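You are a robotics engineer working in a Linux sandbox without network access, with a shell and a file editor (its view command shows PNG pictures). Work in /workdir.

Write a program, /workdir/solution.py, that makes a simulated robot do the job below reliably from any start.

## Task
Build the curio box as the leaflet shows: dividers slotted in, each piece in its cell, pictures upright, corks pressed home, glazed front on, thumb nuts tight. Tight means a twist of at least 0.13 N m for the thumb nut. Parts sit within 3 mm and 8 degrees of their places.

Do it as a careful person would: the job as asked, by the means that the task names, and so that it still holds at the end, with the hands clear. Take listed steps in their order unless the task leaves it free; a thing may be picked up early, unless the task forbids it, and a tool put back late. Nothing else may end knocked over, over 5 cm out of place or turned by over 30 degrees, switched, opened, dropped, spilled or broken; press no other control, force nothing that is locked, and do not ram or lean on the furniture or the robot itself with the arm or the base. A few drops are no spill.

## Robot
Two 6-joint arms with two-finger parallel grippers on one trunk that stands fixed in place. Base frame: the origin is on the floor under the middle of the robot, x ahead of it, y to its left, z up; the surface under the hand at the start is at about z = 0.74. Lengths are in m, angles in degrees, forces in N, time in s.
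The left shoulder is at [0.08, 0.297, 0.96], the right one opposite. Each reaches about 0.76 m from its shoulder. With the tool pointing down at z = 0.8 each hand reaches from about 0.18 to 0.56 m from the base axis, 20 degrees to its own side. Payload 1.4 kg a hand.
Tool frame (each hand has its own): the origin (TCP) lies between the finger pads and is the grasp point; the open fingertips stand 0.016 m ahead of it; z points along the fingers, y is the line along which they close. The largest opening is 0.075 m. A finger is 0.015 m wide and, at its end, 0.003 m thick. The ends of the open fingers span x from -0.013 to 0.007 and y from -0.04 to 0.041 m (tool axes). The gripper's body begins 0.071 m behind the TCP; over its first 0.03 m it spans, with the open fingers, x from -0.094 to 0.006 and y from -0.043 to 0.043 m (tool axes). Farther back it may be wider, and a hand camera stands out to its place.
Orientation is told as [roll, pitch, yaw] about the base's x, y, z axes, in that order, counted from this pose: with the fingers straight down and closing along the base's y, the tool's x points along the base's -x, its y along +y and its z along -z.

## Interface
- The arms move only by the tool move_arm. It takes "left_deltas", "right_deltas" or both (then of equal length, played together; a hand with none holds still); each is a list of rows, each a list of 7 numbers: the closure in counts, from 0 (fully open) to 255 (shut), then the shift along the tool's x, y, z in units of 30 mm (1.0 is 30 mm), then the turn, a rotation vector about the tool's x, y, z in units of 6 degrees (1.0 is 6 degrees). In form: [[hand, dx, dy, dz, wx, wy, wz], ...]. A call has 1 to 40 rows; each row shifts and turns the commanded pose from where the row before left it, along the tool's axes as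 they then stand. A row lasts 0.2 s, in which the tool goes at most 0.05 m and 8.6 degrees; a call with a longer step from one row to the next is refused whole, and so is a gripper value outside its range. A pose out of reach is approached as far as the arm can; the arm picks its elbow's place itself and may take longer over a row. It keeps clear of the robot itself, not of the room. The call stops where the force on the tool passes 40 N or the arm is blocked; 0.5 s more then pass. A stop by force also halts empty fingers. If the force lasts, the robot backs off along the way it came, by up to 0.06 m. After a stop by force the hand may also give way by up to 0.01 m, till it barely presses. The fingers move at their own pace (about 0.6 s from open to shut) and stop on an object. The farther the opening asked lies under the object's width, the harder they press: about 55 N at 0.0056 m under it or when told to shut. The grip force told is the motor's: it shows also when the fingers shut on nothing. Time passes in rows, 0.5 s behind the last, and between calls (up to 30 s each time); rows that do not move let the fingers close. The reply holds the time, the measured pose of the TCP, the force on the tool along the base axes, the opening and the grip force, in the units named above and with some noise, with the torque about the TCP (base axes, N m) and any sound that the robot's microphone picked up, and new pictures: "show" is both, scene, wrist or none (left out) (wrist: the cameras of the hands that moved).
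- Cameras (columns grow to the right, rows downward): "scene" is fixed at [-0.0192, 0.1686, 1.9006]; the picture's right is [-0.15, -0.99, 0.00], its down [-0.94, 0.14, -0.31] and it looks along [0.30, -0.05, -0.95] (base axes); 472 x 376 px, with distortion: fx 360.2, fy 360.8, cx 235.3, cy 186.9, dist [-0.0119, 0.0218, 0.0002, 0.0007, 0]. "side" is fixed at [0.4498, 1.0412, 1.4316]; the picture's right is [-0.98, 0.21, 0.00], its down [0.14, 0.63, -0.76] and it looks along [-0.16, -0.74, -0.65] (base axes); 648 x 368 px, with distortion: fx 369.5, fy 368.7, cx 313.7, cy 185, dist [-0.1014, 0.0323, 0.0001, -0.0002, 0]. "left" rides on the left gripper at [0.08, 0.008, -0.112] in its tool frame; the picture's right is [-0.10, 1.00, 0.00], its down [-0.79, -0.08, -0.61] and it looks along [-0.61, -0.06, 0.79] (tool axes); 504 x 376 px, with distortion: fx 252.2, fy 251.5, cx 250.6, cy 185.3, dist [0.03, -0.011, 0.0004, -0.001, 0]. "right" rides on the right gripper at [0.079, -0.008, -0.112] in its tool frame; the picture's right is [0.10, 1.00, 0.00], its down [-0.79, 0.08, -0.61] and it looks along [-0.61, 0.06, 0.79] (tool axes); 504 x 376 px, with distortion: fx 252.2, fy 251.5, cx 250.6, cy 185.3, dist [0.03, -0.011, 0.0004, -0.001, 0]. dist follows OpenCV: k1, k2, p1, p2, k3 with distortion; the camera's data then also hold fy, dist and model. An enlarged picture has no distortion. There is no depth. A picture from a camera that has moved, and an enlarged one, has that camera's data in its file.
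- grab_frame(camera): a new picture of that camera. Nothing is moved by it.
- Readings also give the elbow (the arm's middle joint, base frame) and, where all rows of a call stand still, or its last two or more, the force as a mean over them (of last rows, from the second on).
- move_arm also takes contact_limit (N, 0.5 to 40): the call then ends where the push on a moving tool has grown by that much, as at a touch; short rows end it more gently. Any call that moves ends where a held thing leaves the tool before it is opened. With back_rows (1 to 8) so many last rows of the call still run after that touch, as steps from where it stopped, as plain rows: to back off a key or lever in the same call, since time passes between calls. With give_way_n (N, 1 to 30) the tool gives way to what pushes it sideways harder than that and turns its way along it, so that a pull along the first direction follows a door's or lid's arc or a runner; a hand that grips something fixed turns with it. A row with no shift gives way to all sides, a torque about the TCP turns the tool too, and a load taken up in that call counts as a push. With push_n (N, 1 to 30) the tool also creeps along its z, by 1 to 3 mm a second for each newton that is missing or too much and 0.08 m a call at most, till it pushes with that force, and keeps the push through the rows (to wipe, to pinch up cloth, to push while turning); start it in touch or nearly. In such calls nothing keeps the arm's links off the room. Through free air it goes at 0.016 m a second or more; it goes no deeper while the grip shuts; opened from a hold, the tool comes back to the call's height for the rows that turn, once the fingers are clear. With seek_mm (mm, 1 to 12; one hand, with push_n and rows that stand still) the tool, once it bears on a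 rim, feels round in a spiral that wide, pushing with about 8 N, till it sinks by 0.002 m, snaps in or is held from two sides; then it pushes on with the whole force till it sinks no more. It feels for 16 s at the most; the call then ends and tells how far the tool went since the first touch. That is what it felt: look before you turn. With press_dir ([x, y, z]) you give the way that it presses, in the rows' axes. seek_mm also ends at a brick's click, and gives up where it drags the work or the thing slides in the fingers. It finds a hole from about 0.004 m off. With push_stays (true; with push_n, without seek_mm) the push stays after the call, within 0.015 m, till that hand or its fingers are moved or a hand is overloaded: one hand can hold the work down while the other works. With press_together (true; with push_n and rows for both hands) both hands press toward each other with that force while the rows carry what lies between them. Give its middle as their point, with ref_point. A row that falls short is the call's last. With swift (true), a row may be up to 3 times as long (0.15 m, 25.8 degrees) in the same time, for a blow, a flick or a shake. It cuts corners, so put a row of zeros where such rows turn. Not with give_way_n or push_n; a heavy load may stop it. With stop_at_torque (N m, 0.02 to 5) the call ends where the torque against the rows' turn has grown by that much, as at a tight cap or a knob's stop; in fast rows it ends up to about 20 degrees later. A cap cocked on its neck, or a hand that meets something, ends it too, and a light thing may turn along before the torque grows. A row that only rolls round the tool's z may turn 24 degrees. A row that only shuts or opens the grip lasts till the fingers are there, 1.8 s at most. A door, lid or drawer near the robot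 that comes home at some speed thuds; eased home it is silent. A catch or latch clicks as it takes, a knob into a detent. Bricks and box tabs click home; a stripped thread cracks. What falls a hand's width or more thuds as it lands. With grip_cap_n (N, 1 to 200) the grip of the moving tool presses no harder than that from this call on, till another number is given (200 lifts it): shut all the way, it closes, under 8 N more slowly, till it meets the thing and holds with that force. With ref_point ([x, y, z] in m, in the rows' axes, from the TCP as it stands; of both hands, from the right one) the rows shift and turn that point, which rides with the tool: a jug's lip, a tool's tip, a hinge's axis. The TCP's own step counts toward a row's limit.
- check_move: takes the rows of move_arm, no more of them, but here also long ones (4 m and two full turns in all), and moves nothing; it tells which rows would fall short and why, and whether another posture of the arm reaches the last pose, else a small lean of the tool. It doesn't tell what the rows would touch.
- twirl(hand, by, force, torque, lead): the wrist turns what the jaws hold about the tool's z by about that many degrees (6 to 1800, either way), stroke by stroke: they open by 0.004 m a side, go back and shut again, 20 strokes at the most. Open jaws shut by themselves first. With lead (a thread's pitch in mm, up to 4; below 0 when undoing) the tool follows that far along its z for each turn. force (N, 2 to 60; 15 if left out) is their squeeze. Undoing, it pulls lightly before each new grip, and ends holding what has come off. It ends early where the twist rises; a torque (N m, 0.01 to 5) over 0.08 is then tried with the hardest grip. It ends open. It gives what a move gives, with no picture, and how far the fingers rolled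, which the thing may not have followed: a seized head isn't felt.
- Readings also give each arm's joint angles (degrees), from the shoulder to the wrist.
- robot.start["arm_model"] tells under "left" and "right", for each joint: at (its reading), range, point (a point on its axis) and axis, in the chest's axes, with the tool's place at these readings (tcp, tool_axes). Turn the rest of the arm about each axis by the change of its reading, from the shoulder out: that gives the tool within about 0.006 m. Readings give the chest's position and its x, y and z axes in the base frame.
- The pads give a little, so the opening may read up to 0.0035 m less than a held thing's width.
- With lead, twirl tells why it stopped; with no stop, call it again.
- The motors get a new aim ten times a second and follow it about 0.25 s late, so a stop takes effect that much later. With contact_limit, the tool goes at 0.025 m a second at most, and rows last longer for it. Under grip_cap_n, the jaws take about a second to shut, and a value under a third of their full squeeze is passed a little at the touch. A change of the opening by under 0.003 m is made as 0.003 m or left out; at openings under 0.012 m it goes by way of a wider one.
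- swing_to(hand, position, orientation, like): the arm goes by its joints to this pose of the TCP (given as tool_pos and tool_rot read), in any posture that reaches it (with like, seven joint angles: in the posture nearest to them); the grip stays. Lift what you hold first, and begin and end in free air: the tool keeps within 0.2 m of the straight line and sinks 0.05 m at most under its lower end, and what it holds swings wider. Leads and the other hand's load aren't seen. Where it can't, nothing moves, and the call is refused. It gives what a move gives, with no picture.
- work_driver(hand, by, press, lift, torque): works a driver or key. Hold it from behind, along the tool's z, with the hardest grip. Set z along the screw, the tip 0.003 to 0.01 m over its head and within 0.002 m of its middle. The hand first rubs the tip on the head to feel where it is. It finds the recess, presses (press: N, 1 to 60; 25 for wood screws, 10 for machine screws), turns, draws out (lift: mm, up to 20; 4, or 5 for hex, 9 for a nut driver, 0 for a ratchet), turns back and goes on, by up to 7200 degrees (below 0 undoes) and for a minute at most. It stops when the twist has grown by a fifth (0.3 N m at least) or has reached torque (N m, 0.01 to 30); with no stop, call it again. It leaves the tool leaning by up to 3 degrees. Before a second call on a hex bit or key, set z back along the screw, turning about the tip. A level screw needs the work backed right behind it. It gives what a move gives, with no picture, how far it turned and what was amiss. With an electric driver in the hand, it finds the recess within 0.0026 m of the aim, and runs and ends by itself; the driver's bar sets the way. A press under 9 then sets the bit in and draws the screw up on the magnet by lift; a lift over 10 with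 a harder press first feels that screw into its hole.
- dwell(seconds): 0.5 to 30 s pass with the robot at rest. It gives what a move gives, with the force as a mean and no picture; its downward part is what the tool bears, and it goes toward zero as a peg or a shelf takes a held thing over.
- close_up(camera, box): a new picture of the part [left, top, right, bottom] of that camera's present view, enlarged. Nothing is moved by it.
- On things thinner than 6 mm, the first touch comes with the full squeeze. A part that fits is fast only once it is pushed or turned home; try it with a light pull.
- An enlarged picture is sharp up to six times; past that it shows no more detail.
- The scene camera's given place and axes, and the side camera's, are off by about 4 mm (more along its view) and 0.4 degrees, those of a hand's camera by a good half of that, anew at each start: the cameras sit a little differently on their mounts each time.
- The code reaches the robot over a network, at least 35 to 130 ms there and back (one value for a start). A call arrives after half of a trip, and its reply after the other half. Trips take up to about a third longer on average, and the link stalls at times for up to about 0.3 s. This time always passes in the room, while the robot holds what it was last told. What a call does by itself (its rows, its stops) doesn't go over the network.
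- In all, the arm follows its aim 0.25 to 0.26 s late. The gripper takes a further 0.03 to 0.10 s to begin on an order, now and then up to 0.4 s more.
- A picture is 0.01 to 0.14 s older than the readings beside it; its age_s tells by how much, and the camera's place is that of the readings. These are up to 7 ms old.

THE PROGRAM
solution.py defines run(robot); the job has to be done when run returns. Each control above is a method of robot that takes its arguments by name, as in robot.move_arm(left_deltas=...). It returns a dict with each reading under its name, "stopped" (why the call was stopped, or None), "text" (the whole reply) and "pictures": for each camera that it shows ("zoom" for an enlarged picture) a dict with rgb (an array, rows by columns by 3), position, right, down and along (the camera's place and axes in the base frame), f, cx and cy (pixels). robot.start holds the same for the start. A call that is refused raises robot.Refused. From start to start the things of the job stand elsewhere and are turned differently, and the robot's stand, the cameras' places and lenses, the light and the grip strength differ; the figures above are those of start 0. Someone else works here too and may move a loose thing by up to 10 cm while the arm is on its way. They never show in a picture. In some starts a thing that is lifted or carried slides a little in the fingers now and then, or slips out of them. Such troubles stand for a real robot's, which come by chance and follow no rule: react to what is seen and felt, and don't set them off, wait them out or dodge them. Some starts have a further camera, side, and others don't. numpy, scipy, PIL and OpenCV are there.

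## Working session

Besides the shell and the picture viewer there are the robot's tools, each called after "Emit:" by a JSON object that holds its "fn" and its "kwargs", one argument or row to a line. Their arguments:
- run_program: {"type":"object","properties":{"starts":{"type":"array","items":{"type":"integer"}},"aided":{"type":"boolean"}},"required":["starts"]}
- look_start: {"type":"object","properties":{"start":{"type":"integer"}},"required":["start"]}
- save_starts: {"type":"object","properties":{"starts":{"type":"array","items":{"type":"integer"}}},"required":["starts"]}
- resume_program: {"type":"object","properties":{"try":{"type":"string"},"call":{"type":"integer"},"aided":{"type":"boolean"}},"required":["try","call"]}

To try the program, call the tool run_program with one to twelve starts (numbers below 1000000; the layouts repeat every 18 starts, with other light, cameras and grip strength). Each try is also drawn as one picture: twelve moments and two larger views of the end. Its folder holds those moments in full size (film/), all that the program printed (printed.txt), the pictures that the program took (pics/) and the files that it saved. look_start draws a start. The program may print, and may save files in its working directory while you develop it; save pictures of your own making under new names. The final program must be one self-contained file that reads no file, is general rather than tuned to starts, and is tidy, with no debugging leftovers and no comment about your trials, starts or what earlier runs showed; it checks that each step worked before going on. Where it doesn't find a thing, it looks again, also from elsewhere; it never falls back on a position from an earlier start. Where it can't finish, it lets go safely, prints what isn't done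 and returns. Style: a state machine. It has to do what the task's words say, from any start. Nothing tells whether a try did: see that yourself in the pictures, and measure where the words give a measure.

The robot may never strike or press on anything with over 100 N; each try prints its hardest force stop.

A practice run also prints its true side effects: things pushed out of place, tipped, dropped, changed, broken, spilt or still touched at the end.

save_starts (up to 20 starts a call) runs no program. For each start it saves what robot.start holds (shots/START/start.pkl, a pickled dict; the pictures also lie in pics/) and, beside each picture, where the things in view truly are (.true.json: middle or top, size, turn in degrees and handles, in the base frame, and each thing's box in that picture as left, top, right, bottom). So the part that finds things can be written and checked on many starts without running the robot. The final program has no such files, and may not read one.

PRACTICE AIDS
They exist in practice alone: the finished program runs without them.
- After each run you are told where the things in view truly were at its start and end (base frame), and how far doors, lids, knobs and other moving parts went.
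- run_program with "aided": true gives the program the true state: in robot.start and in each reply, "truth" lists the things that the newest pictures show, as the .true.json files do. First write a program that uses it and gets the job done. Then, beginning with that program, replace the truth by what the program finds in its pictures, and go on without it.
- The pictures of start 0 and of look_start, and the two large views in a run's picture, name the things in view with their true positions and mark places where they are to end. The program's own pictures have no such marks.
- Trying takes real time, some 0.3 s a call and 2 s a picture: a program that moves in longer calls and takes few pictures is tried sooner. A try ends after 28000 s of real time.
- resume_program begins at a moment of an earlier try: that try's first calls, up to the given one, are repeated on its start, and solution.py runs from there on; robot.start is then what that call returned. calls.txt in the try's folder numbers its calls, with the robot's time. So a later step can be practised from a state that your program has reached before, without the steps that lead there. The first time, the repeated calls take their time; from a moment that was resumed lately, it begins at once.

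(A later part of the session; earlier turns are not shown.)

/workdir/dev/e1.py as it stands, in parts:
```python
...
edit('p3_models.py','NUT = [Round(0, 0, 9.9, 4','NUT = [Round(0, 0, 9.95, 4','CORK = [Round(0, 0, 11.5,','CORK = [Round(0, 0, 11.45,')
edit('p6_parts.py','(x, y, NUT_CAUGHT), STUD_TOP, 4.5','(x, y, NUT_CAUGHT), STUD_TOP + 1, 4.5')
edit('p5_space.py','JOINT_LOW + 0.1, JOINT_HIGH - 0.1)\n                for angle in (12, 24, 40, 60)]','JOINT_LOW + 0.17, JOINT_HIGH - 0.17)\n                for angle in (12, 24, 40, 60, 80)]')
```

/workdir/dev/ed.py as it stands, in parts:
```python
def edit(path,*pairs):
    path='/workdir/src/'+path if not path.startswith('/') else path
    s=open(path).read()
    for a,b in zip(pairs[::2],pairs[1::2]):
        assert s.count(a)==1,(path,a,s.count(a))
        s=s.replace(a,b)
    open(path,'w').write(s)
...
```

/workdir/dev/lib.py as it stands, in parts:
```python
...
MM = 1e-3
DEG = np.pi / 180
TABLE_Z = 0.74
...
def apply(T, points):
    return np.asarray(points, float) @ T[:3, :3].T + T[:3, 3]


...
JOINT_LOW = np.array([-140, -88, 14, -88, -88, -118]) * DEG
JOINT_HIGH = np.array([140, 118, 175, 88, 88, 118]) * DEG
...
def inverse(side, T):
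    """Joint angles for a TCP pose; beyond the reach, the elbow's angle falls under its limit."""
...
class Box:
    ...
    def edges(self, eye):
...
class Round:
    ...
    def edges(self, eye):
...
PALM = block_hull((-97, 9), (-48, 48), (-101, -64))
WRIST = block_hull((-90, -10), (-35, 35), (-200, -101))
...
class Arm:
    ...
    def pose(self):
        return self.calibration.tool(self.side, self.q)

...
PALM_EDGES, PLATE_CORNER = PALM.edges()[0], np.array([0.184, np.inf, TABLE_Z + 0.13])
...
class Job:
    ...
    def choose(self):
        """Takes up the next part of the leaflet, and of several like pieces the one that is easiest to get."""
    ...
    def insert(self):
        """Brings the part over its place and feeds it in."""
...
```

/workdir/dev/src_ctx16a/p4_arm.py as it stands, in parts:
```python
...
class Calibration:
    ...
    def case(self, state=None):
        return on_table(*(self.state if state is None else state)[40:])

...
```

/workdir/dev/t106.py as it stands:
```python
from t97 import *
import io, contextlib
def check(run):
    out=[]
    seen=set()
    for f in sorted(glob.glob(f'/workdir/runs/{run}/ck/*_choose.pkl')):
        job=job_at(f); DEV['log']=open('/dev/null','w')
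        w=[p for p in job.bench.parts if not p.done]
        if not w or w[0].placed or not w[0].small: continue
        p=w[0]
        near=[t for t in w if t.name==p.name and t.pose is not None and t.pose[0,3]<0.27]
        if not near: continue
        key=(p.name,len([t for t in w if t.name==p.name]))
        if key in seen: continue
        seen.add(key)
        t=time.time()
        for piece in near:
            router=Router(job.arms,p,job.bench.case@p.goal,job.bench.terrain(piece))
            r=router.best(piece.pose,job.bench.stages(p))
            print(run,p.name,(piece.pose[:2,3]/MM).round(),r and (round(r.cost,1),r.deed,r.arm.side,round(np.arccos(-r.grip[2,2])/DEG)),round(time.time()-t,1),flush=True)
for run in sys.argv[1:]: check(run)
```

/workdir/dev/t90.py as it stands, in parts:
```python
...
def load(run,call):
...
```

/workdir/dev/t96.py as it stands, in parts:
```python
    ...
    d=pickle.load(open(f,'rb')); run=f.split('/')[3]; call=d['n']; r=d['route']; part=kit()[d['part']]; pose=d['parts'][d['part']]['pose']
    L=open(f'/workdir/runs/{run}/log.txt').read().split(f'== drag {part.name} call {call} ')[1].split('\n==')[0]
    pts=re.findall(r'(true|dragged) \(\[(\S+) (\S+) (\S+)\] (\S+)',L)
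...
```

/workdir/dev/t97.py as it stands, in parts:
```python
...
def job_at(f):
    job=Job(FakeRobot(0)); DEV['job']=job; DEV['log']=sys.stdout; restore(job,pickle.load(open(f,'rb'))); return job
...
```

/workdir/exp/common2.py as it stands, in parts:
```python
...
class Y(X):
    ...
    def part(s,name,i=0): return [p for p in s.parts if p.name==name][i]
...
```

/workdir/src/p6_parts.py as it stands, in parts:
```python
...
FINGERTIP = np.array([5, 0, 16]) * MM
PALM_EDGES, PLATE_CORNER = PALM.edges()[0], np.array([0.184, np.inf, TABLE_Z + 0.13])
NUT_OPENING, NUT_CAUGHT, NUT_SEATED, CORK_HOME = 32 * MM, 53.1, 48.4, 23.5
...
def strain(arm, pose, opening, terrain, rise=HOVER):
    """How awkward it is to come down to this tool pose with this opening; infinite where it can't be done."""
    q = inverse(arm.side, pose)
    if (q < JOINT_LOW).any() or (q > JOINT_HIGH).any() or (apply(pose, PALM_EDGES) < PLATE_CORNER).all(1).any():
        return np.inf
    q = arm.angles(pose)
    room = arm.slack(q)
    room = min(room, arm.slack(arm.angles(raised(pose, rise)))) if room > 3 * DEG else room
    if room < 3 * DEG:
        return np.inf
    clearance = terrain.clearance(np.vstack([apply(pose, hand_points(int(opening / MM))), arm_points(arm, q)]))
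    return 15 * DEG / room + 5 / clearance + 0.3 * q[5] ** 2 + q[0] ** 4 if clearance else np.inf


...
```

```bash
cd /workdir && grep -l "robot's body" runs/*/log.txt; grep -h "robot's body" runs/*/log.txt | cut -c1-250 | sort | uniq -c | sort -rn | head; cat src/p3_models.py | sed -n 60,113p
```

```text
runs/035_start6/log.txt
runs/036_start1/log.txt
runs/036_start13/log.txt
runs/036_start6/log.txt
runs/054_start2004/log.txt
      1 x0.22 {stopped: None, text: right hand would fall short: row 1 (row 1: the arm would meet the robot's body; short by 0.174 m and 40.0 degrees; another posture of the arm reaches the last pose), right hand would fall short: row 1 (row 1: the arm would
      1 x0.18 {stopped: None, text: right hand would fall short: row 1 (row 1: the arm would meet the robot's body; short by 0.172 m and 41.0 degrees; no clear posture reaches the last pose from here; it does with the tool turned by [-10.0, 11.0, 1.0] degree
      1 0.48 80 20 0.80 right hand would fall short: row 2 (row 2: the arm would meet the robot's body; short by 0.043 m and 0.0 degrees; no clear posture reaches the last pose from here; it does with the tool turned by [11.
      1 0.48 80 20 0.80 left hand would fall short: row 2 (row 2: the arm would meet the robot's body; short by 0.066 m and 0.0 degrees; no clear posture reaches the last pose from here; it does with the tool turned by [-3.0
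      1 0.48 80 20 0.76 left hand would fall short: row 2 (row 2: the arm would meet the robot's body; short by 0.069 m and 0.0 degrees; no clear posture reaches the last pose from here; it does with the tool turned by [-14.
      1 0.48 80 0 0.80 right hand would fall short: row 2 (row 2: the arm would meet the robot's body; short by 0.059 m and 0.0 degrees; no clear posture reaches the last pose from here; it does with the tool turned by [30.
      1 0.48 80 0 0.76 right hand would fall short: row 2 (row 2: the arm would meet the robot's body; short by 0.059 m and 0.0 degrees; no clear posture reaches the last pose from here)
      1 0.48 80 -15 0.85 right hand would fall short: row 2 (row 2: the arm would meet the robot's body; short by 0.03 m and 0.0 degrees; no clear posture reaches the last pose from here; it does with the tool turned by [12.0
      1 0.48 80 -15 0.80 right hand would fall short: row 2 (row 2: the arm would meet the robot's body; short by 0.057 m and 0.0 degrees; no clear posture reaches the last pose from here)
      1 0.48 80 -15 0.76 right hand would fall short: row 2 (row 2: the arm would meet the robot's body; short by 0.057 m and 0.0 degrees; no clear posture reaches the last pose from here)
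    sections = [(16.3, 5.5, -6, 0.5), (14.3, 7, -7.7, 2), (6, 7, -15.2, 3.6), (-4, 7, -22.4, 5.2), (-14, 7, -29, 7.4),
                (-26, 7, -36.2, 12.5), (-40, 7, -59, 18.3), (-56, 7, -80, 25), (-70, 7, -80, 25)]
    return [Hull([(x, sign * (width_mm / 2 + 0.5 + y), z + margin) for z, near, far, thick in pair
                  for x in (near + margin, far - margin) for y in (-margin, thick + margin)], colour, 2 * MM)
            for sign in (-1, 1) for pair in zip(sections, sections[1:])]


def jar_model(colour):
    return [Round(0, 0, 12, 1.8, 15, colour, dim(np.add(colour, MAT), 0.33), count=40)]


def reel_model(thread):
    pale = (232, 193, 148)
    return [Round(0, 0, 12.94, 26.9, 30, pale, dim(pale, 0.7), count=40), Round(0, 0, 3.96, 30, 30.02, SHADE, SHADE),
            Round(0, 0, 12.24, 3.1, 26.9, SHADE, dim(thread, 0.65), count=40),
            Round(0, 0, 12.94, 0, 3.1, pale, dim(pale, 0.7), count=40)]


def divider_model(length, slots, half, top, side):
    """A board with slots at these x through its lower (0) or upper (1) half."""
    ends = [-length / 2, *(x + d for x in slots for d in (-1.75, 1.75)), length / 2]
    return ([Box((a, -1.5, 0), (b, 1.5, 35), top, side, 3 * MM) for a, b in zip(ends[::2], ends[1::2])]
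            + [slab(3.5, 3, 17.5 * (1 - half), 17.5 * (2 - half), top, side, (x, 0), 20 * MM) for x in slots])


def block_hull(xs, ys, zs, step=12 * MM):
    return Hull(list(itertools.product(xs, ys, zs)), step=step)


PALM = block_hull((-97, 9), (-48, 48), (-101, -64))
WRIST = block_hull((-90, -10), (-35, 35), (-200, -101))
CAMERA = block_hull((68, 106), (-24, 24), (-142, -102), step=8 * MM)
CASE = case_model()
RACK = [slab(305, 96, 0, 14, (190, 155, 115), (135, 115, 82), step=5 * MM)]
LONG_DIVIDER = divider_model(258, (-64, 0, 64), 1, (100, 160, 148), (55, 108, 100))
SHORT_DIVIDER = divider_model(130, (0,), 0, (240, 225, 192), (165, 147, 118))
RACK_SLOTS = [(258, (0, 34)), (130, (-80, 0)), (130, (80, 0)), (130, (0, -34))]
FULL_RACK = RACK + [slab(length, 3, 5, 40, like[0].top, like[0].side, middle)
                    for (length, middle), like in zip(RACK_SLOTS, [LONG_DIVIDER] + 3 * [SHORT_DIVIDER])]
GLASS = [Round(0, 0, 14, 0, 0.9, PAPER, SHADE, foot=13.45, count=0), Round(0, 0, 14, 0.9, 15.95, PAPER, MAT, count=40),
         Round(0, 0, 10.8, 15.95, 18.45, PAPER, SHADE, foot=14, count=40),
         Round(0, 0, 10.8, 18.45, 23, PAPER, MAT, count=40), Round(0, 0, 9.25, 23, 23.02, SHADE, SHADE, count=40)]
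CORK = [Round(0, 0, 11.45, 6.4, 16, (218, 170, 113), (115, 90, 58), count=48), Round(0, 0, 9, 0, 6.4, SHADE, SHADE, count=0)]
NUT = [Round(0, 0, 9.95, 4, 13, BRASS, dim(BRASS, 0.6), count=48), Round(0, 0, 2.75, 13, 13.02, (60, 35, 10), SHADE),
       Round(0, 0, 6.3, 0, 4, SHADE, SHADE, count=0)]
FRONT = (fence((285, 157), (250, 123), 0, 6, DARK, dim(DARK, 0.8)) + [slab(14, 123, 0, 6, DARK, dim(DARK, 0.8))]
         + [Round(0, 0, 9.8, 15, 27, BRASS, dim(BRASS, 0.7), count=32), Round(0, 0, 5, 6, 15, BRASS, dim(BRASS), count=0)]
         + [Round(x, y, 3.05, 6, 6.05, (10, 10, 10), SHADE, count=12) for x, y in STUDS])
FRONT_PANE = [slab(285, 157, 0, 6, DARK, DARK), Round(0, 0, 10, 6, 27, BRASS, BRASS)]
PLATE = (on_table(0, 0), [block_hull((-120, 168), (-445, 445), (100, 123))])
TABLE = (on_table(0, 0), [Box((-500, -1500, -30), (1500, 1500, 0), MAT, MAT)])
EASEL = [Hull([(x, y, z) for y in (-213, 213) for x, z in ((0, 0), (152, 264), (155, 264), (260, 0))])]
LEAFLET = [Hull([(x, y, z) for y in (-210, 210) for x, z in ((0, 0), (152, 264), (160, 0), (155, 264))],
                (206, 198, 186), 8 * MM)]
```

```bash
cd /workdir/dev && cat > t107.py <<'EOF'
from t97 import *
import io, contextlib
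# for all grips done in past runs: how near did palm / wrist / fingers come to the plate corner?
rows=[]
for f in sorted(glob.glob('/workdir/runs/05[0-4]_start*/ck/*_grip.pkl')):
    d=pickle.load(open(f,'rb')); r=d['route']; pose=d['parts'][d['part']]['pose']
    if pose is None or pose[0,3]>0.26: continue
    tool=pose@r['touch']
    pts=apply(tool,PALM_EDGES); m=(np.maximum(pts[:,0]-0.168,pts[:,2]-TABLE_Z-0.123)); k=m.argmin()
    w=apply(tool,WRIST.edges()[0]); mw=np.maximum(w[:,0]-0.168,w[:,2]-TABLE_Z-0.123).min()
    run=f.split('/')[3]; n=int(f.split('/')[-1][:4])
    log=open(f'/workdir/runs/{run}/log.txt').read()
    bad=any(f'TEXT {j} ' in log and "robot's body" in log.split(f'TEXT {j} ')[1].split('\n')[0] for j in range(n,n+4))
    rows.append((round(m[k]/MM,1),run,n,'LR'[r['arm']],(pose[:2,3]/MM).round(),round(np.arccos(-tool[2,2])/DEG),(pts[k]/MM-[0,0,740]).round(),round(mw/MM),bad))
rows.sort(key=lambda r:r[0])
last=None
for r in rows[:60]:
    if last is None or (r[1],r[8])!=(last[1],last[8]) : print(*r)
    last=r
EOF
python3 t107.py; grep -n "robot's body" ../runs/054_start2004/log.txt | cut -c1-220 | head -8
```

```text
3.7 054_start2004 1076 L [ 223. -141.] 10 [ 172. -120.  122.] 19 True
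9.2 054_start1998 557 L [209.  82.] 0 [177.  45.  91.] 32 False
10.8 050_start54 520 L [211.  82.] 0 [179.  45.  91.] 34 False
10.9 051_start54 535 L [211.  82.] 0 [179.  45.  92.] 34 False
12.7 054_start1998 618 L [201. 272.] 10 [181. 316.  93.] 41 False
13.3 050_start67 336 L [229. 148.] 10 [181.  67. 109.] 26 False
13.8 051_start54 608 L [201. 270.] 10 [182. 315.  93.] 42 False
13.9 054_start2004 586 L [ 239. -228.] 30 [ 181. -258.  137.] 35 False
14.1 051_start67 565 L [236. -48.] 10 [182. -33. 118.] 30 False
14.4 050_start67 619 L [236. -48.] 10 [182. -34. 117.] 30 False
14.4 051_start74 626 R [ 236. -227.] 10 [ 182. -241.  121.] 31 False
14.6 050_start67 373 R [ 231. -249.] 10 [ 183. -277.  118.] 28 False
14.6 051_start67 514 L [236.  -0.] 10 [183.  14. 117.] 31 False
14.6 054_start2000 699 R [ 236. -228.] 10 [ 183. -242.  121.] 31 False
15.3 050_start67 572 L [237.  -0.] 10 [183.  14. 118.] 31 False
19.1 051_start67 301 R [196.  80.] 0 [187.  32.  93.] 38 False
19.6 054_start1998 389 L [195. 137.] 10 [188.  89.  95.] 47 False
20.8 050_start67 309 L [196.  79.] 10 [189.  31.  94.] 49 False
20.9 051_start54 391 L [197. 137.] 10 [189.  89.  95.] 49 False
21.0 050_start54 376 L [197. 137.] 10 [189.  90.  94.] 49 False
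21.4 050_start64 591 R [ 238. -339.] 20 [ 189. -275.  125.] 35 False
21.6 054_start2004 488 L [243.  33.] 10 [190.  47. 117.] 38 False
22.3 054_start1998 414 L [244.  29.] 10 [190.  43. 119.] 38 False
25.4 050_start67 461 R [ 201. -137.] 10 [193. -89.  94.] 53 False
32.6 050_start64 542 R [ 233. -196.] 0 [ 201. -159.   92.] 56 False
34.5 054_start1998 678 R [185.   5.] 20 [202.  48.  92.] 65 False
36.2 051_start54 660 R [187.   5.] 20 [204.  48.  92.] 67 False
37.3 051_start67 464 R [226. -96.] 0 [205. -52.  91.] 59 False
40.6 050_start54 574 L [191.   4.] 20 [209. -38.  88.] 71 False
42.0 054_start2000 404 R [ 258. -296.] 30 [ 210. -235.  106.] 55 False
43.4 051_start74 401 R [ 259. -294.] 30 [ 211. -250.  134.] 56 False
44.5 051_start67 400 R [ 195. -312.] 20 [ 212. -355.   91.] 75 False
45.4 054_start2004 419 L [222. 136.] 0 [213.  88.  91.] 64 False
46.0 050_start67 415 R [ 197. -312.] 20 [ 214. -354.   87.] 77 False
47.2 050_start47 481 L [247. 170.] 0 [215. 133.  92.] 70 False
47.6 051_start47 468 L [247. 170.] 0 [216. 133.  92.] 71 False
497:    TEXT 729 left hand out of reach, approached as far as the arm can: row 2 (row 2: the arm would meet the robot's body; short by 0.007 m and 1.0 degrees)
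511:    TEXT 752 left hand out of reach, approached as far as the arm can: row 2 (row 2: the arm would meet the robot's body; short by 0.004 m and 0.0 degrees)
525:    TEXT 775 left hand out of reach, approached as far as the arm can: row 2 (row 2: the arm would meet the robot's body; short by 0.008 m and 0.0 degrees)
539:    TEXT 798 left hand out of reach, approached as far as the arm can: row 2 (row 2: the arm would meet the robot's body; short by 0.008 m and 0.0 degrees)
553:    TEXT 821 left hand out of reach, approached as far as the arm can: row 2 (row 2: the arm would meet the robot's body; short by 0.008 m and 0.0 degrees)
567:    TEXT 844 left hand out of reach, approached as far as the arm can: row 2 (row 2: the arm would meet the robot's body; short by 0.008 m and 1.0 degrees)
581:    TEXT 867 left hand out of reach, approached as far as the arm can: row 2 (row 2: the arm would meet the robot's body; short by 0.008 m and 0.0 degrees)
595:    TEXT 891 left hand out of reach, approached as far as the arm can: row 1 (row 1: the arm would meet the robot's body; short by 0.005 m and 1.0 degrees)
```

```bash
cd /workdir && python3 - <<'EOF'
import sys; sys.path.insert(0,'dev')
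from ed import *
edit('p6_parts.py',
"PALM_EDGES, PLATE_CORNER = PALM.edges()[0], np.array([0.184, np.inf, TABLE_Z + 0.13])",
"PALM_EDGES, PLATE_CORNER = PALM.edges()[0], np.array([0.168, np.inf, TABLE_Z + 0.123])",
"""    q = inverse(arm.side, pose)
    if (q < JOINT_LOW).any() or (q > JOINT_HIGH).any() or (apply(pose, PALM_EDGES) < PLATE_CORNER).all(1).any():
        return np.inf
""","""    q = inverse(arm.side, pose)
    if (q < JOINT_LOW).any() or (q > JOINT_HIGH).any():
        return np.inf
    off_plate = (apply(pose, PALM_EDGES) - PLATE_CORNER).max(1).min()
    if off_plate < 8 * MM:
        return np.inf
""",
"return 15 * DEG / room + 5 / clearance + 0.3 * q[5] ** 2 + q[0] ** 4 if clearance else np.inf",
"return 15 * DEG / room + 5 / clearance + (0.012 / off_plate) ** 2 + 0.3 * q[5] ** 2 + q[0] ** 4 if clearance else np.inf")
EOF
bash dev/build.sh; cd dev; (timeout 280 python3 t106.py 054_start1998 054_start2004 > /tmp/a.txt 2>&1 &) ; cat > t108.py <<'EOF'
from t97 import *
for n in ('0160','0295'):
    f=glob.glob(f'/workdir/runs/054_start2002/ck/{n}_choose.pkl')
    if not f: print('no',n); continue
    job=job_at(f[0]); job.bench.disturbed=lambda: False
    t=time.time(); s=job.choose(); print(n,s.__name__,job.part.name,job.route and job.route.deed,round(time.time()-t,1))
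EOF
timeout 280 python3 t108.py; sleep 3; cat /tmp/a.txt; grep -n "== choose\|route\|shift\|TROUBLE" ../runs/054_start2002/log.txt | head -50 | cut -c1-200
```

```text
  route [704.0 -95.6] None
  route [631.7 -238.4] (12.82 stage right 40.00 39.57 0.00 [522.0 73.2])
  route [637.4 -151.6] (12.44 stage right 40.00 39.57 -0.00 [522.0 73.2])
0160 approach short divider stage 0.8
  route [630.9 -245.5] (6.29 insert right 48.00 40.67 0.00 [520.1 137.2])
  route [703.9 -103.2] None
  shift None
0295 approach short divider insert 17.3
054_start1998 red jar [197. 137.] (np.float64(13.5), 'stage', 'left', 10) 1.3
054_start1998 cork [210.  83.] (np.float64(4.5), 'insert', 'left', 10) 0.4
054_start1998 cork [270. -51.] (np.float64(3.4), 'insert', 'left', 10) 0.9
054_start1998 cork [202. 272.] (np.float64(5.6), 'insert', 'left', 10) 1.2
054_start1998 cork [210.  83.] (np.float64(4.2), 'insert', 'left', 10) 0.3
054_start1998 cork [202. 272.] (np.float64(5.3), 'insert', 'left', 10) 0.6
054_start1998 cork [202. 272.] (np.float64(5.4), 'insert', 'left', 10) 0.4
054_start1998 red reel [187.   6.] (np.float64(13.0), 'stage', 'right', 20) 2.0
054_start2004 cork [223. 136.] (np.float64(3.5), 'insert', 'left', 0) 0.4
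054_start2004 cork [243.  34.] (np.float64(3.9), 'insert', 'left', 0) 0.9
054_start2004 cork [243.  34.] (np.float64(4.1), 'insert', 'left', 0) 0.5
054_start2004 red reel [ 240. -227.] (np.float64(6.5), 'insert', 'left', 30) 0.5
054_start2004 watch block [260. -14.] (np.float64(12.1), 'stage', 'right', 0) 0.6
054_start2004 bee block [ 224. -141.] (np.float64(11.4), 'stage', 'right', 0) 1.2
60:== choose long divider call 46 t 91 cpu 9 mem 233
61:  route [711.6 -166.3] None
62:  shift (12.38 [-0.9 -6.9 0.0 | 0.0 0.0 -36.0] -21.00)
66:== shift short divider call 50 t 102 cpu 14 mem 233
70:  shifted [2.3 -1.1 -1.7 | 0.0 0.8 -0.2] [-7.4 -5.0 4.4] 2.40 (([695.0 -189.0 37.0] 18) ([702.0 -103.0 30.0] 18) ([629.0 -245.0 30.0] 18) ([635.0 -159.0 24.0] 20))
73:== choose short divider call 69 t 121 cpu 14 mem 233
74:  route [700.3 -188.9] (10.82 insert right 48.00 72.67 -4.00 [520.1 137.2])
124:== choose long divider call 160 t 190 cpu 23 mem 233
125:  route [704.0 -95.6] None
126:  route [631.7 -238.4] (12.81 stage right 40.00 39.57 0.00 [522.0 73.2])
127:  route [637.4 -151.6] (12.43 stage right 40.00 39.57 -0.00 [522.0 73.2])
158:== choose short divider call 217 t 240 cpu 29 mem 233
159:  route [522.0 73.2] (2.71 insert left 20.00 36.26 -0.00 [518.3 201.1])
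160:  route [630.9 -245.5] (14.00 stage right 48.00 40.67 0.00 [520.1 137.2])
161:  route [703.9 -103.2] None
203:== choose short divider call 295 t 306 cpu 37 mem 233
204:  route [630.9 -245.5] (6.28 insert right 48.00 40.67 0.00 [520.1 137.2])
205:  route [703.9 -103.2] None
206:  shift None
239:== choose short divider call 350 t 372 cpu 60 mem 233
240:  route [704.6 -104.9] None
241:  shift None
245:== choose short divider call 364 t 387 cpu 66 mem 244
246:  route [703.8 -100.5] None
247:  shift None
251:== choose short divider call 376 t 387 cpu 71 mem 244
252:  route [703.8 -100.5] None
253:  shift None
257:== choose short divider call 388 t 387 cpu 77 mem 244
258:  route [703.8 -100.5] None
259:  shift None
263:== choose short divider call 400 t 387 cpu 82 mem 244
264:  route [703.8 -100.5] None
265:  shift None
269:== choose short divider call 412 t 387 cpu 87 mem 244
270:  route [703.8 -100.5] None
271:  shift None
275:== choose short divider call 424 t 387 cpu 92 mem 244
276:  route [703.8 -100.5] None
277:  shift None
```

```bash
cd /workdir/dev; cat > t108.py <<'EOF'
from t97 import *
job=job_at('/workdir/runs/054_start2002/ck/0160_choose.pkl'); job.bench.disturbed=lambda: False
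s=job.choose(); p=job.part; print(p.pose[:2,3]); p.pose=job.bench.case@p.goal; p.placed=p.done=True
t=time.time(); s=job.choose(); print(s.__name__,job.part.name,job.route and job.route.deed,round(time.time()-t,1))
EOF
timeout 280 python3 t108.py; sed -n 1,257p ../src/p4_arm.py
```

```text
  route [704.0 -95.6] None
  route [631.7 -238.4] (12.82 stage right 40.00 39.57 0.00 [522.0 73.2])
  route [637.4 -151.6] (12.44 stage right 40.00 39.57 -0.00 [522.0 73.2])
[ 0.6 -0.2]
  route [704.0 -95.6] None
  route [637.4 -151.6] (6.09 insert right 48.00 40.67 -0.00 [520.1 137.2])
  shift (2.68 [-2.6 -20.8 0.0 | -0.0 0.0 -40.0] 0.00)
approach short divider shift 3.1


# ---------------------------------------------------------------------------------------------
# Calibration and arm motion

NO_LOAD = np.zeros((0, 3))


class Calibration:
    """A Kalman filter for what the readings get wrong, and for the place of the case.

    Per arm it holds the joints' offsets and sag, a drift of the TCP that the joints take up, the tilt of the base and
    the camera's seat. The drift about cancels the offsets in the middle of the arm's range.
    """
    PART = {"left": slice(0, 20), "right": slice(20, 40)}
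    MIDDLE = np.array([0, 32, 99, 49, 0, 0]) * DEG

    def __init__(self):
        mean = np.r_[np.zeros(6), np.array([0.03, 0.03, 0.4]) * DEG, np.zeros(11)]
        spread = np.r_[np.array([0.8, 0.6, 0.6, 4, 1.8, 3.5, 0.02, 0.05, 0.2]) * DEG, np.full(3, 4 * MM),
                       np.full(2, 0.7 * DEG), np.full(3, 2.2 * MM), np.full(3, 0.2 * DEG)]
        motion, torques = leverage("left", self.MIDDLE)
        ties = np.eye(20)
        ties[9:12, :9] = -np.c_[motion[:3], motion[:3, 1:4] * torques]
        self.state = np.r_[ties @ mean, ties @ mean, 0, 0, 0]
        self.covariance = block_diag(*[ties * spread**2 @ ties.T] * 2, np.zeros((3, 3)))
        self.pivots = {side: frame(None, forward(side, self.MIDDLE)[0][:3, 3]) for side in SIDES}
        self.mounts = {}

    def own(self, side, state=None):
        return (self.state if state is None else state)[self.PART[side]]

    def base(self, side, state=None):
        return self.pivots[side] @ frame(rot([*self.own(side, state)[12:14], 0])) @ inv(self.pivots[side])

    def error(self, side, q, state=None):
        """What the joints' true angles differ by from these readings."""
        own, (motion, torques) = self.own(side, state), leverage(side, q)
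        error = own[:6] + np.linalg.solve(motion.T @ motion + 1e-4 * np.eye(6), own[9:12] @ motion[:3])
        error[1:4] += own[6:9] * torques
        return error

    def tool(self, side, q, state=None):
        return self.base(side, state) @ forward(side, q + self.error(side, q, state))[0]

    def camera(self, side, q, state=None):
        return self.tool(side, q, state) @ self.mounts[side] @ twist(self.own(side, state)[14:])

    def case(self, state=None):
        return on_table(*(self.state if state is None else state)[40:])

    def angles(self, side, pose):
        """The joint readings at which the tool truly has this pose, or comes as near to it as it can.

        The elbow's error grows as the inverse of its bend, so each round solves for the bend directly.
        """
        true = inverse(side, inv(self.base(side)) @ pose)
        true[2] = max(true[2], STRAIGHT)
        q = true + FOLDING * max(50 * DEG - true[2], 0)
        for _ in range(4):
            error = self.error(side, q)
            product = error[2] * (q[2] - STRAIGHT)
            bend = max(true[2] - STRAIGHT, 4 * DEG, 2 * np.sqrt(max(product, 0)))
            q = true - error
            q += FOLDING * (STRAIGHT + (bend + np.sqrt(abs(bend**2 - 4 * product))) / 2 - q[2])
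        return q

    def expect_case(self, pose):
        """Starts anew from the scene camera's word on where the case is."""
        self.state[40:] = *pose[:2, 3], yaw_of(pose)
        self.covariance = block_diag(self.covariance[:40, :40], np.diag([6 * MM, 6 * MM, 0.5 * DEG]) ** 2)

    def update(self, side, q, fit, body, noise):
        """Takes in the fit of a body whose pose `body(state)` gives. Tells whether it was credible enough for that."""
        camera, axes, expected = self.camera(side, q), fit.axes, inv(body(self.state))

        def apparent(state):
            return untwist(inv(axes) @ camera @ inv(self.camera(side, q, state)) @ body(state) @ expected @ axes)

        seen = untwist(inv(axes) @ fit.pose @ expected @ axes)
        noise = np.linalg.inv(fit.information * 0.3 + 1e-3 * np.eye(6)) + np.diag(noise) ** 2
        used = np.r_[np.arange(40)[self.PART[side]], 40:43]
        state, H = self.state.copy(), np.zeros((6, 43))
        for _ in range(2):
            here = apparent(state)
            H[:, used] = np.array([apparent(state + 1e-5 * step) - here for step in np.eye(43)[used]]).T / 1e-5
            spread = H @ self.covariance @ H.T + noise
            gain = self.covariance @ H.T @ np.linalg.inv(spread)
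            miss = seen - here + H @ (state - self.state)
            state = self.state + gain @ miss
        note("    surprise", np.sqrt(miss @ np.linalg.solve(spread, miss) / 6))  #D
        if miss @ np.linalg.solve(spread, miss) > 6 * 4**2:
            return False
        self.state, self.covariance = state, self.covariance - gain @ spread @ gain.T
        return True


class Arm:
    """One arm, moved and read in true poses. `load` holds points of what it carries, in the tool frame."""
    PLAY = np.array([0.8, 0.6, 0.6, 0.5, 0.8, 0.8]) * DEG
    KEEP_OFF = np.array([2, 2, 5, 1.5, 2, 2]) * DEG
    STIFFNESS = np.array([80.0, 80, 80, 40, 10, 10])

    def __init__(self, robot, side, calibration):
        self.robot, self.side, self.calibration = robot, side, calibration
        self.closure, self.load, self.heard, self.in_step = 0.0, NO_LOAD, 0, True
        self.take(robot.start)
        self.command = self.reading
        calibration.mounts[side] = inv(self.reading) @ Picture(robot.start["pictures"][side]).pose

    def take(self, reply):
        roll, pitch, yaw = np.array(reply[self.side + "_tool_rot"]) * DEG
        self.reading = frame(rot_z(yaw) @ rot_y(pitch) @ rot_x(roll) @ DOWN, reply[self.side + "_tool_pos"])
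        self.q = inverse(self.side, self.reading)
        self.width = reply[self.side + "_width"]
        self.force = np.array(reply[self.side + "_ft_force"])
        self.torque = np.array(reply[self.side + "_wrist_torque"])
        self.reply = reply

    @property
    def pose(self):
        return self.calibration.tool(self.side, self.q)

    @property
    def camera(self):
        return self.calibration.camera(self.side, self.q)

    @property
    def aim(self):
        """The true pose that the command stands for."""
        return self.calibration.tool(self.side, inverse(self.side, self.command))

    def angles(self, pose):
        return self.calibration.angles(self.side, pose)

    def true(self, q):
        return q + self.calibration.error(self.side, q)

    def slack(self, q):
        """How far the nearest joint is from its limit, as read or in truth. The elbow counts less, as it nears its end fast."""
        both = np.array([q, self.true(q)])
        room = np.minimum(both.min(0) - JOINT_LOW, JOINT_HIGH - both.max(0))
        room[2] = (min(room[2], q[2] - np.ptp(both[:, 2]) - JOINT_LOW[2]) - 6 * DEG) * 0.5
        return room.min()

    def paced(self, start, goal):
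        """The poses, one a row, on the way between two joint readings. A nearly straight elbow moves slowly,
        and so does the arm where the readings' error changes fast."""
        shares = np.linspace(0, 1, 2 + int(np.abs(goal - start).max() / (4 * DEG)))
        path = start + (goal - start) * shares[:, None]
        ways = np.array([untwist(inv(a) @ b) for a, b in itertools.pairwise(forward(self.side, q)[0] for q in path)])
        elbow = np.abs(np.diff(path[:, 2])) / (np.interp(path[1:, 2] / DEG, (45, 85), (2.5, 6)) * DEG)
        drift = np.abs(np.diff([self.true(q) - q for q in path], axis=0)).max(1) / DEG
        rows = np.r_[0, np.cumsum(np.max([norm(ways[:, :3]) / 0.045, norm(ways[:, 3:]) / (7.8 * DEG), elbow, drift], axis=0) + 1e-6)]
        return [forward(self.side, start + (goal - start) * share)[0]
                for share in np.interp(np.linspace(0, rows[-1], int(rows[-1]) + 2)[1:], rows, shares)]

    def swing(self, *waypoints, pause=0, **options):
        """Goes by the joints through these joint readings, each kept inside the limits."""
        steps = []
        for q in waypoints:
            for pose in self.paced(inverse(self.side, self.command), np.clip(q, JOINT_LOW + self.KEEP_OFF, JOINT_HIGH - self.KEEP_OFF)):
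                steps.append(untwist(inv(self.command) @ pose))
                self.command = pose
        rows = [[float(v) for v in (self.closure, *step[:3] / 0.03, *step[3:] / (6 * DEG))]
                for step in steps + [np.zeros(6)] * pause]
        for first in range(0, len(rows), 40):
            self.take(self.robot.move_arm(**{self.side + "_deltas": rows[first:first + 40]}, **options))
            self.heard += self.reply["text"].count("heard: snap")
            if self.reply["stopped"] or "out of reach" in self.reply["text"]:
                self.command, self.in_step = self.reading, False
                raise Trouble(f"the {self.side} arm stopped: {self.reply['stopped'] or 'it fell short'}")

    def send(self, poses, **options):
        self.swing(*map(self.angles, poses), **options)

    def get_in_step(self):
        """After a stop or hard work the robot's commanded pose is only roughly known; an absolute move sets it anew."""
        roll, pitch, yaw = Rotation.from_matrix(self.command[:3, :3] @ DOWN).as_euler("xyz", degrees=True)
        self.in_step = False
        with contextlib.suppress(self.robot.Refused):
            self.take(self.robot.swing_to(hand=self.side, position=self.command[:3, 3].tolist(), orientation=[roll, pitch, yaw],
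                                          like=list(self.reply[self.side + "_joint angles"])))
            self.in_step = True
        note("  in step", self.in_step, inv(self.command) @ self.reading)  #D

    def line(self, *targets, step=40 * MM, turn=7 * DEG, **options):
        """Goes straight through these true poses."""
        poses, last = [], self.aim
        for target in targets:
            way = untwist(inv(last) @ target)
            count = int(max(norm(way[:3]) / step, norm(way[3:]) / turn)) + 1
            poses += [blend(last, target, (k + 1) / count) for k in range(count)]
            last = target
        self.send(poses, **options)

    def nudge(self, target, gain=1.0, **options):
        """Moves the command by what the tool lacks of this true pose."""
        way = untwist(inv(self.pose) @ target) * gain
        count = int(max(norm(way[:3]) / 0.01, norm(way[3:]) / (4 * DEG))) + 1
        lead = inverse(self.side, self.command) - self.q
        self.swing(*(self.angles(self.pose @ twist(way * (k + 1) / count)) + lead for k in range(count)), **options)

    def settle(self, target, across=0.8 * MM, height=1.5 * MM, tries=5):
        for _ in range(tries):
            if gap_xy(self.pose, target) < across and abs(self.pose[2, 3] - target[2, 3]) < height:
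                break
            self.nudge(target, 0.8)

    def come_down(self, target, bias):
        """Backs off and comes down to the pose, with the joints' play taken up the same way each time."""
        high, middle, low = (self.angles(raised(target, height)) + bias for height in (0.01, 0.004, 0))
        way = np.sign(low - high)
        way[[0, 4, 5]] = 1
        back = high - way * self.PLAY
        self.swing(self.angles(raised(self.aim, 0.008)), back, back, high, high, middle, low)

    def sink(self, depth, rows=3):
        self.send([raised(self.aim, -depth * (k + 1) / rows) for k in range(rows)])

    def wiggle(self, radius, turns=2):
        """Circles about the command, wider where the arm is softer."""
        ring = [[radius * np.cos(a), (radius + 1.5 * MM) * np.sin(a), 0] for a in np.arange(6 * turns) * np.pi / 3]
        self.send([shifted(self.aim, rot_z(self.q[0]) @ offset) for offset in ring] + [self.aim])

    def leaning(self, q, point, force):
        """The joint command that makes a point of the tool, held up at these joint readings, bear with this force."""
        lever = forward(self.side, self.true(q))[0][:3, :3] @ point
        return q + np.r_[force, np.cross(lever, force)] @ leverage(self.side, self.true(q))[0] / self.STIFFNESS

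    def jaws(self, width, **options):
        self.closure = float(np.clip(255 * (1 - width / 0.075), 0, 255))
        self.swing(pause=1, **options)

    def hand(self, tool=None, margin=1.5):
        """The hand as a body that hides things."""
        return self.pose if tool is None else tool, finger_models(round(self.width / MM), UNKNOWN, margin) + [PALM]

    def picture(self):
        picture = Picture(self.robot.grab_frame(camera=self.side)["pictures"][self.side])
        picture.pose = self.camera
        return picture


def enlarged(robot, camera, whole, low, high):
    """A part of a camera's view, with its pose carried over from the whole picture."""
    picture = Picture(robot.close_up(camera=camera, box=[int(round(v)) for v in (*low, *high)])["pictures"]["zoom"])
    picture.pose = whole.pose @ inv(whole.told) @ picture.told
    return picture


def close_up(robot, camera, whole, points):
    """An enlarged picture that holds these points."""
    pixels = np.clip(whole.pixels(points), 0, whole.size)
    half = whole.size / 2 * np.clip((np.ptp(pixels, axis=0) / whole.size).max(), 1 / 6, 1)
    middle = np.clip((pixels.min(0) + pixels.max(0)) / 2, half, whole.size - half)
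    return enlarged(robot, camera, whole, middle - half, middle + half)
```

```bash
cd /workdir && ls runs/054_start2007/ck | head -12; cat runs/054_start2007/calls.txt | sed -n 70,84p | cut -c1-150; echo '{"max": 120, "resume": "/workdir/runs/054_start2007/ck/0077_insert.pkl", "until": 330}' > dev/config.json
```

```text
0000_survey.pkl
0013_calibrate.pkl
0046_choose.pkl
0047_approach.pkl
0050_shift.pkl
0065_choose.pkl
0066_approach.pkl
0069_grip.pkl
0077_insert.pkl
0079_recover.pkl
0082_insert.pkl
0094_recover.pkl
70 118.6 s move_arm
71 119.4 s move_arm
72 120.7 s move_arm
73 121.6 s move_arm
74 122.3 s move_arm
75 123.3 s move_arm
76 125.3 s move_arm
77 125.3 s grab_frame
78 129.9 s move_arm
79 129.9 s grab_frame
80 136.5 s move_arm
81 136.5 s grab_frame
82 137.3 s close_up
83 143.4 s move_arm
84 143.5 s grab_frame
```

Emit:
{"fn": "resume_program", "kwargs": {
  "try": "054_start2007",
  "call": 77,
  "aided": true
}}

```text
start 2007: the program ran to its end; ended at 277 s after 235 calls; force stops 0; side effects: none; picture: runs/056_start2007/film.png
truly, at the start (base frame, m): black curio case middle [0.481, 0.041, 0.769], turned -93.0 degrees; long divider middle [0.67, -0.317, 0.762], turned -82.0 degrees; short divider middle [0.626, -0.243, 0.762], turned -82.0 degrees; short divider middle [0.647, -0.401, 0.762], turned -82.0 degrees; short divider middle [0.603, -0.326, 0.762], turned -82.0 degrees; red pigment jar middle [0.435, -0.22, 0.751], turned 112.0 degrees; blue pigment jar middle [0.375, -0.282, 0.751], turned -143.0 degrees; green pigment jar middle [0.38, -0.457, 0.751], turned 46.0 degrees; red cotton reel middle [0.319, -0.386, 0.755], turned 46.0 degrees; black cotton reel middle [0.516, -0.352, 0.755], turned -49.0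 degrees; fish picture block middle [0.356, -0.158, 0.753], turned -43.0 degrees; bee picture block middle [0.382, -0.372, 0.753], turned -117.0 degrees; watch picture block middle [0.353, -0.075, 0.753], turned 0.0 degrees; glazed front middle [0.44, 0.357, 0.753], turned -94.0 degrees; cork stopper middle [0.484, -0.188, 0.748], turned 72.0 degrees; cork stopper middle [0.354, 0.002, 0.748], turned -158.0 degrees
truly, at the end (base frame, m): black curio case middle [0.459, 0.043, 0.769], turned -90.0 degrees; long divider middle [0.508, -0.077, 0.784], turned -134.0 degrees; short divider middle [0.678, -0.252, 0.762], turned -121.0 degrees; short divider middle [0.596, -0.388, 0.762], turned -121.0 degrees; short divider middle [0.609, -0.302, 0.762], turned -121.0 degrees; red pigment jar middle [0.435, -0.22, 0.751], turned 112.0 degrees; blue pigment jar middle [0.375, -0.282, 0.751], turned -143.0 degrees; green pigment jar middle [0.38, -0.457, 0.751], turned 46.0 degrees; red cotton reel middle [0.319, -0.386, 0.755], turned 46.0 degrees; black cotton reel middle [0.516, -0.352, 0.755], turned -49.0 degrees; fish picture block middle [0.356, -0.158, 0.753], turned -43.0 degrees; bee picture block middle [0.382, -0.372, 0.753], turned -117.0 degrees; watch picture block middle [0.353, -0.075, 0.753], turned 0.0 degrees; glazed front middle [0.44, 0.357, 0.753], turned -94.0 degrees; cork stopper middle [0.484, -0.188, 0.748], turned 72.0 degrees; cork stopper middle [0.354, 0.002, 0.748], turned -158.0 degrees
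long divider: the hand is held back
long divider: the hand is held back
long divider: the hand is held back
long divider: the right arm stopped: stopped in row 24 (right hand): the held thing left the tool; the commanded pose is now the measured one
Not done: long divider, short divider, short divider, short divider, blue jar, red jar, green jar, cork, cork, cork, red reel, black reel, watch block, bee block, fish block, glazed front, thumb nut, thumb nut, thumb nut, thumb nut
```

```bash
cd /workdir && cut -c1-220 runs/056_start2007/log.txt | head -70; cut -c1-200 runs/054_start2007/log.txt | sed -n 60,95p
```

```text
== insert long divider call 77 t 125 cpu 0 mem 105
  over [-2.8 4.4 -0.9 | -1.0 0.0 -0.5] (0.62 429)
helper 50 0.93
  large 0.44 259 [-1.2 -0.7 -4.7 | -1.0 11.4 -0.2]
    kept k/0084_large
  look [4.6 52.8 99.8 | 10.1 1.2 -3.4] (0.84 612) [3.1 -1.1 2.1]
  large 0.46 363 [19.9 2.2 -3.2 | 1.1 6.3 0.3]
    kept k/0088_large
  look [18.6 55.3 75.2 | 11.3 -1.6 -5.4] (0.84 612) [2.0 -2.8 4.7]
TROUBLE long divider the hand is held back
== recover long divider call 88 t 139 cpu 3 mem 143
find_case 0.86 0.95 [-1.1 -0.8 -0.0 | -0.0 0.0 0.1] [-0.7 -9.9 -0.0 | -0.0 0.0 1.1]
== insert long divider call 92 t 151 cpu 4 mem 212
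  over [-1.9 5.4 1.8 | -0.5 -0.1 -0.1] (0.70 412)
helper 36 0.93
  large 0.47 250 [-6.4 -0.9 -5.4 | -0.1 2.6 -0.1]
    kept k/0099_large
  look [6.3 52.9 112.0 | 10.5 -1.5 -3.3] (0.83 628) [4.3 -0.6 2.7]
  large 0.36 303 [3.5 0.6 5.1 | -0.0 9.5 0.1]
    kept k/0103_large
  look [-1.3 54.3 97.7 | 12.8 4.1 -2.2] (0.83 629) [2.4 -2.0 5.6]
TROUBLE long divider the hand is held back
== recover long divider call 103 t 167 cpu 7 mem 212
find_case 0.85 0.95 [-1.4 -0.8 -0.0 | -0.0 0.0 -0.0] [2.3 0.3 -0.0 | -0.0 0.0 -0.0]
== insert long divider call 107 t 179 cpu 8 mem 216
  over [-2.0 5.0 2.0 | -0.7 -0.2 -0.3] (0.72 420)
helper 24 0.87
  large 0.39 309 [0.3 -0.1 -1.0 | 0.0 -0.1 -0.0]
    kept k/0114_large
  look [6.6 53.8 104.3 | 10.2 1.2 -3.5] (0.83 609) [3.5 0.4 1.2]
  large 0.46 302 [-5.8 -1.2 -0.1 | -0.8 -4.1 -0.2]
    kept k/0118_large
  look [-6.6 53.3 103.5 | 11.4 8.1 -1.3] (0.82 611) [2.3 -2.1 3.7]
TROUBLE long divider the hand is held back
== recover long divider call 118 t 195 cpu 11 mem 216
find_case 0.86 0.94 [1.0 -0.9 -0.0 | -0.0 0.0 0.4] [2.2 -0.2 -0.0 | -0.0 0.0 0.4]
== insert long divider call 122 t 207 cpu 12 mem 216
    TEXT 123 stopped in row 24 (right hand): the held thing left the tool; the commanded pose is now the measured one
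TROUBLE long divider the right arm stopped: stopped in row 24 (right hand): the held thing left the tool; the commanded pose is now the measured one
== recover long divider call 123 t 213 cpu 12 mem 216
  in step True [-2.2 1.0 0.5 | -0.1 -0.3 -0.5]
== survey long divider call 125 t 219 cpu 12 mem 216
find_case 0.76 0.89 [1.0 2.1 -0.0 | -0.0 0.0 -0.0] [-0.0 -0.0 -0.0 | -0.0 0.0 -0.0]
assign 15 () [0.8 0.9 0.9]
== search long divider call 136 t 219 cpu 15 mem 245
== choose long divider call 136 t 219 cpu 15 mem 245
== survey long divider call 136 t 219 cpu 15 mem 245
find_case 0.75 0.89 [1.0 2.1 -0.0 | -0.0 0.0 0.0] [0.0 0.0 -0.0 | -0.0 0.0 0.0]
assign 15 () [0.8 0.9 0.9]
== search long divider call 147 t 219 cpu 18 mem 246
== choose long divider call 147 t 219 cpu 18 mem 246
== survey long divider call 147 t 219 cpu 18 mem 246
find_case 0.76 0.89 [1.0 2.1 -0.0 | -0.0 0.0 -0.0] [-0.0 -0.0 -0.0 | -0.0 0.0 -0.0]
assign 15 () [0.8 0.9 0.9]
== search long divider call 158 t 219 cpu 21 mem 248
== choose long divider call 158 t 219 cpu 21 mem 248
== survey long divider call 158 t 219 cpu 21 mem 248
find_case 0.76 0.89 [0.9 2.1 -0.0 | -0.0 0.0 0.0] [-0.0 0.0 -0.0 | -0.0 0.0 0.0]
assign 15 () [0.8 0.9 0.9]
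== search long divider call 169 t 219 cpu 24 mem 248
== choose long divider call 169 t 219 cpu 24 mem 248
== survey long divider call 169 t 219 cpu 24 mem 248
find_case 0.76 0.89 [1.0 2.1 -0.0 | -0.0 0.0 0.0] [0.0 -0.0 -0.0 | -0.0 0.0 0.0]
assign 15 () [0.8 0.9 0.9]
== search long divider call 180 t 219 cpu 27 mem 248
== choose long divider call 180 t 219 cpu 27 mem 248
== survey long divider call 180 t 219 cpu 27 mem 248
find_case 0.76 0.89 [1.0 2.1 -0.0 | -0.0 0.0 -0.0] [0.0 -0.0 -0.0 | -0.0 0.0 -0.0]
assign 15 () [0.8 0.9 0.9]
== search long divider call 191 t 219 cpu 30 mem 248
  fingers 0.76 [0.1 0.1 -0.3 | -0.0 -0.0 0.0]
    surprise 0.12
calibrated [7.0 1.1 0.0 | 0.0 0.0 -0.1] [-7.7 -4.2 1.9 -17.9 -30.5 -16.3 0.5 0.4 4.9 -5.0 0.7 1.7 1.4 -4.7 -3.3 1.9 2.5 1.4 -1.5 0.7] [-0.0 3.8 4.6 16.7 3.3 -19.3 0.5 0.5 6.4 4.6 2.8 5.1 -9.2 -12.1 -1
== choose long divider call 46 t 87 cpu 8 mem 233
  route [667.1 -312.3] None
  shift (6.41 [-0.0 -0.0 0.0 | 0.0 0.0 -40.0] -7.00)
== approach short divider call 47 t 87 cpu 13 mem 233
  rack (0.84) 256 [2.5 0.4 0.0 | 0.0 -0.0 0.1] home [2.5 0.4 0.0 | 0.0 -0.0 0.1]
  hover 1.00 43 [0.0 -0.4 0.0 | 0.0 0.0 -0.2]
== shift short divider call 50 t 98 cpu 13 mem 233
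  at grip [0.3 0.5 -0.7 | -0.2 0.2 -0.1] [-6.0 0.8 -0.6]
  shut 2.00 52.00 [0.4 1.1 -1.1 | -0.2 -0.1 0.1] [2.0 -1.1 1.7]
  rack truth (([671.0 -317.0 23.0] 0) ([626.0 -242.0 23.0] 0) ([648.0 -401.0 23.0] 0) ([602.0 -326.0 23.0] 7))
  shifted [-0.6 -3.4 -2.9 | 0.8 -0.4 0.2] [-8.1 -1.1 2.5] 2.30 (([667.0 -336.0 22.0] 0) ([678.0 -251.0 22.0] 0) ([597.0 -388.0 22.0] 0) ([607.0 -301.0 25.0] 7))
  rack (0.77) 313 [1.6 -0.4 0.0 | 0.0 -0.0 1.4] home [3.5 2.2 0.0 | 0.0 -0.0 -38.8]
  rack truth (([667.0 -337.0 22.0] 0) ([678.0 -252.0 22.0] 0) ([596.0 -388.0 22.0] 0) ([609.0 -302.0 22.0] 0))
== choose short divider call 65 t 114 cpu 14 mem 233
  route [665.3 -337.6] (9.41 insert right 48.00 40.42 -4.00 [478.6 42.6])
== approach long divider call 66 t 114 cpu 14 mem 233
  rack (0.64) 420 [-1.8 -1.3 0.0 | -0.0 -0.0 0.1] home [1.3 2.3 0.0 | -0.0 -0.0 -38.7]
  hover 0.92 129 [-0.1 0.1 0.2 | -0.0 -0.0 -0.1]
== grip long divider call 69 t 117 cpu 14 mem 233
  at grip [1.0 0.4 0.5 | -0.2 -0.0 -0.1] [-1.6 0.6 -0.1]
  shut 2.00 52.30 [2.8 1.2 2.5 | 0.1 -0.2 0.1] [-3.0 1.1 -0.7]
  rack (0.71) 210 [-0.9 -0.4 0.0 | -0.0 0.0 -0.4] home [0.4 2.5 0.0 | -0.0 0.0 -39.1]
== insert long divider call 77 t 125 cpu 14 mem 233
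    kept k/0079_sight
TROUBLE long divider the hand's camera doesn't show the case where it was
== recover long divider call 79 t 130 cpu 15 mem 233
find_case 0.85 0.94 [-1.0 1.4 -0.0 | -0.0 0.0 -0.4] [-9.8 -41.2 -0.0 | -0.0 0.0 4.6]
== insert long divider call 82 t 136 cpu 16 mem 233
  over [-6.8 14.6 2.6 | -1.7 0.0 -0.9] (0.68 448)
helper 30 0.79
  large 0.40 333 [1.8 0.3 -2.1 | 0.2 -0.3 0.1]
    kept k/0089_large
  look [13.2 60.7 93.9 | 9.3 -0.5 -3.7] (0.83 709) [2.2 -0.7 1.9]
```

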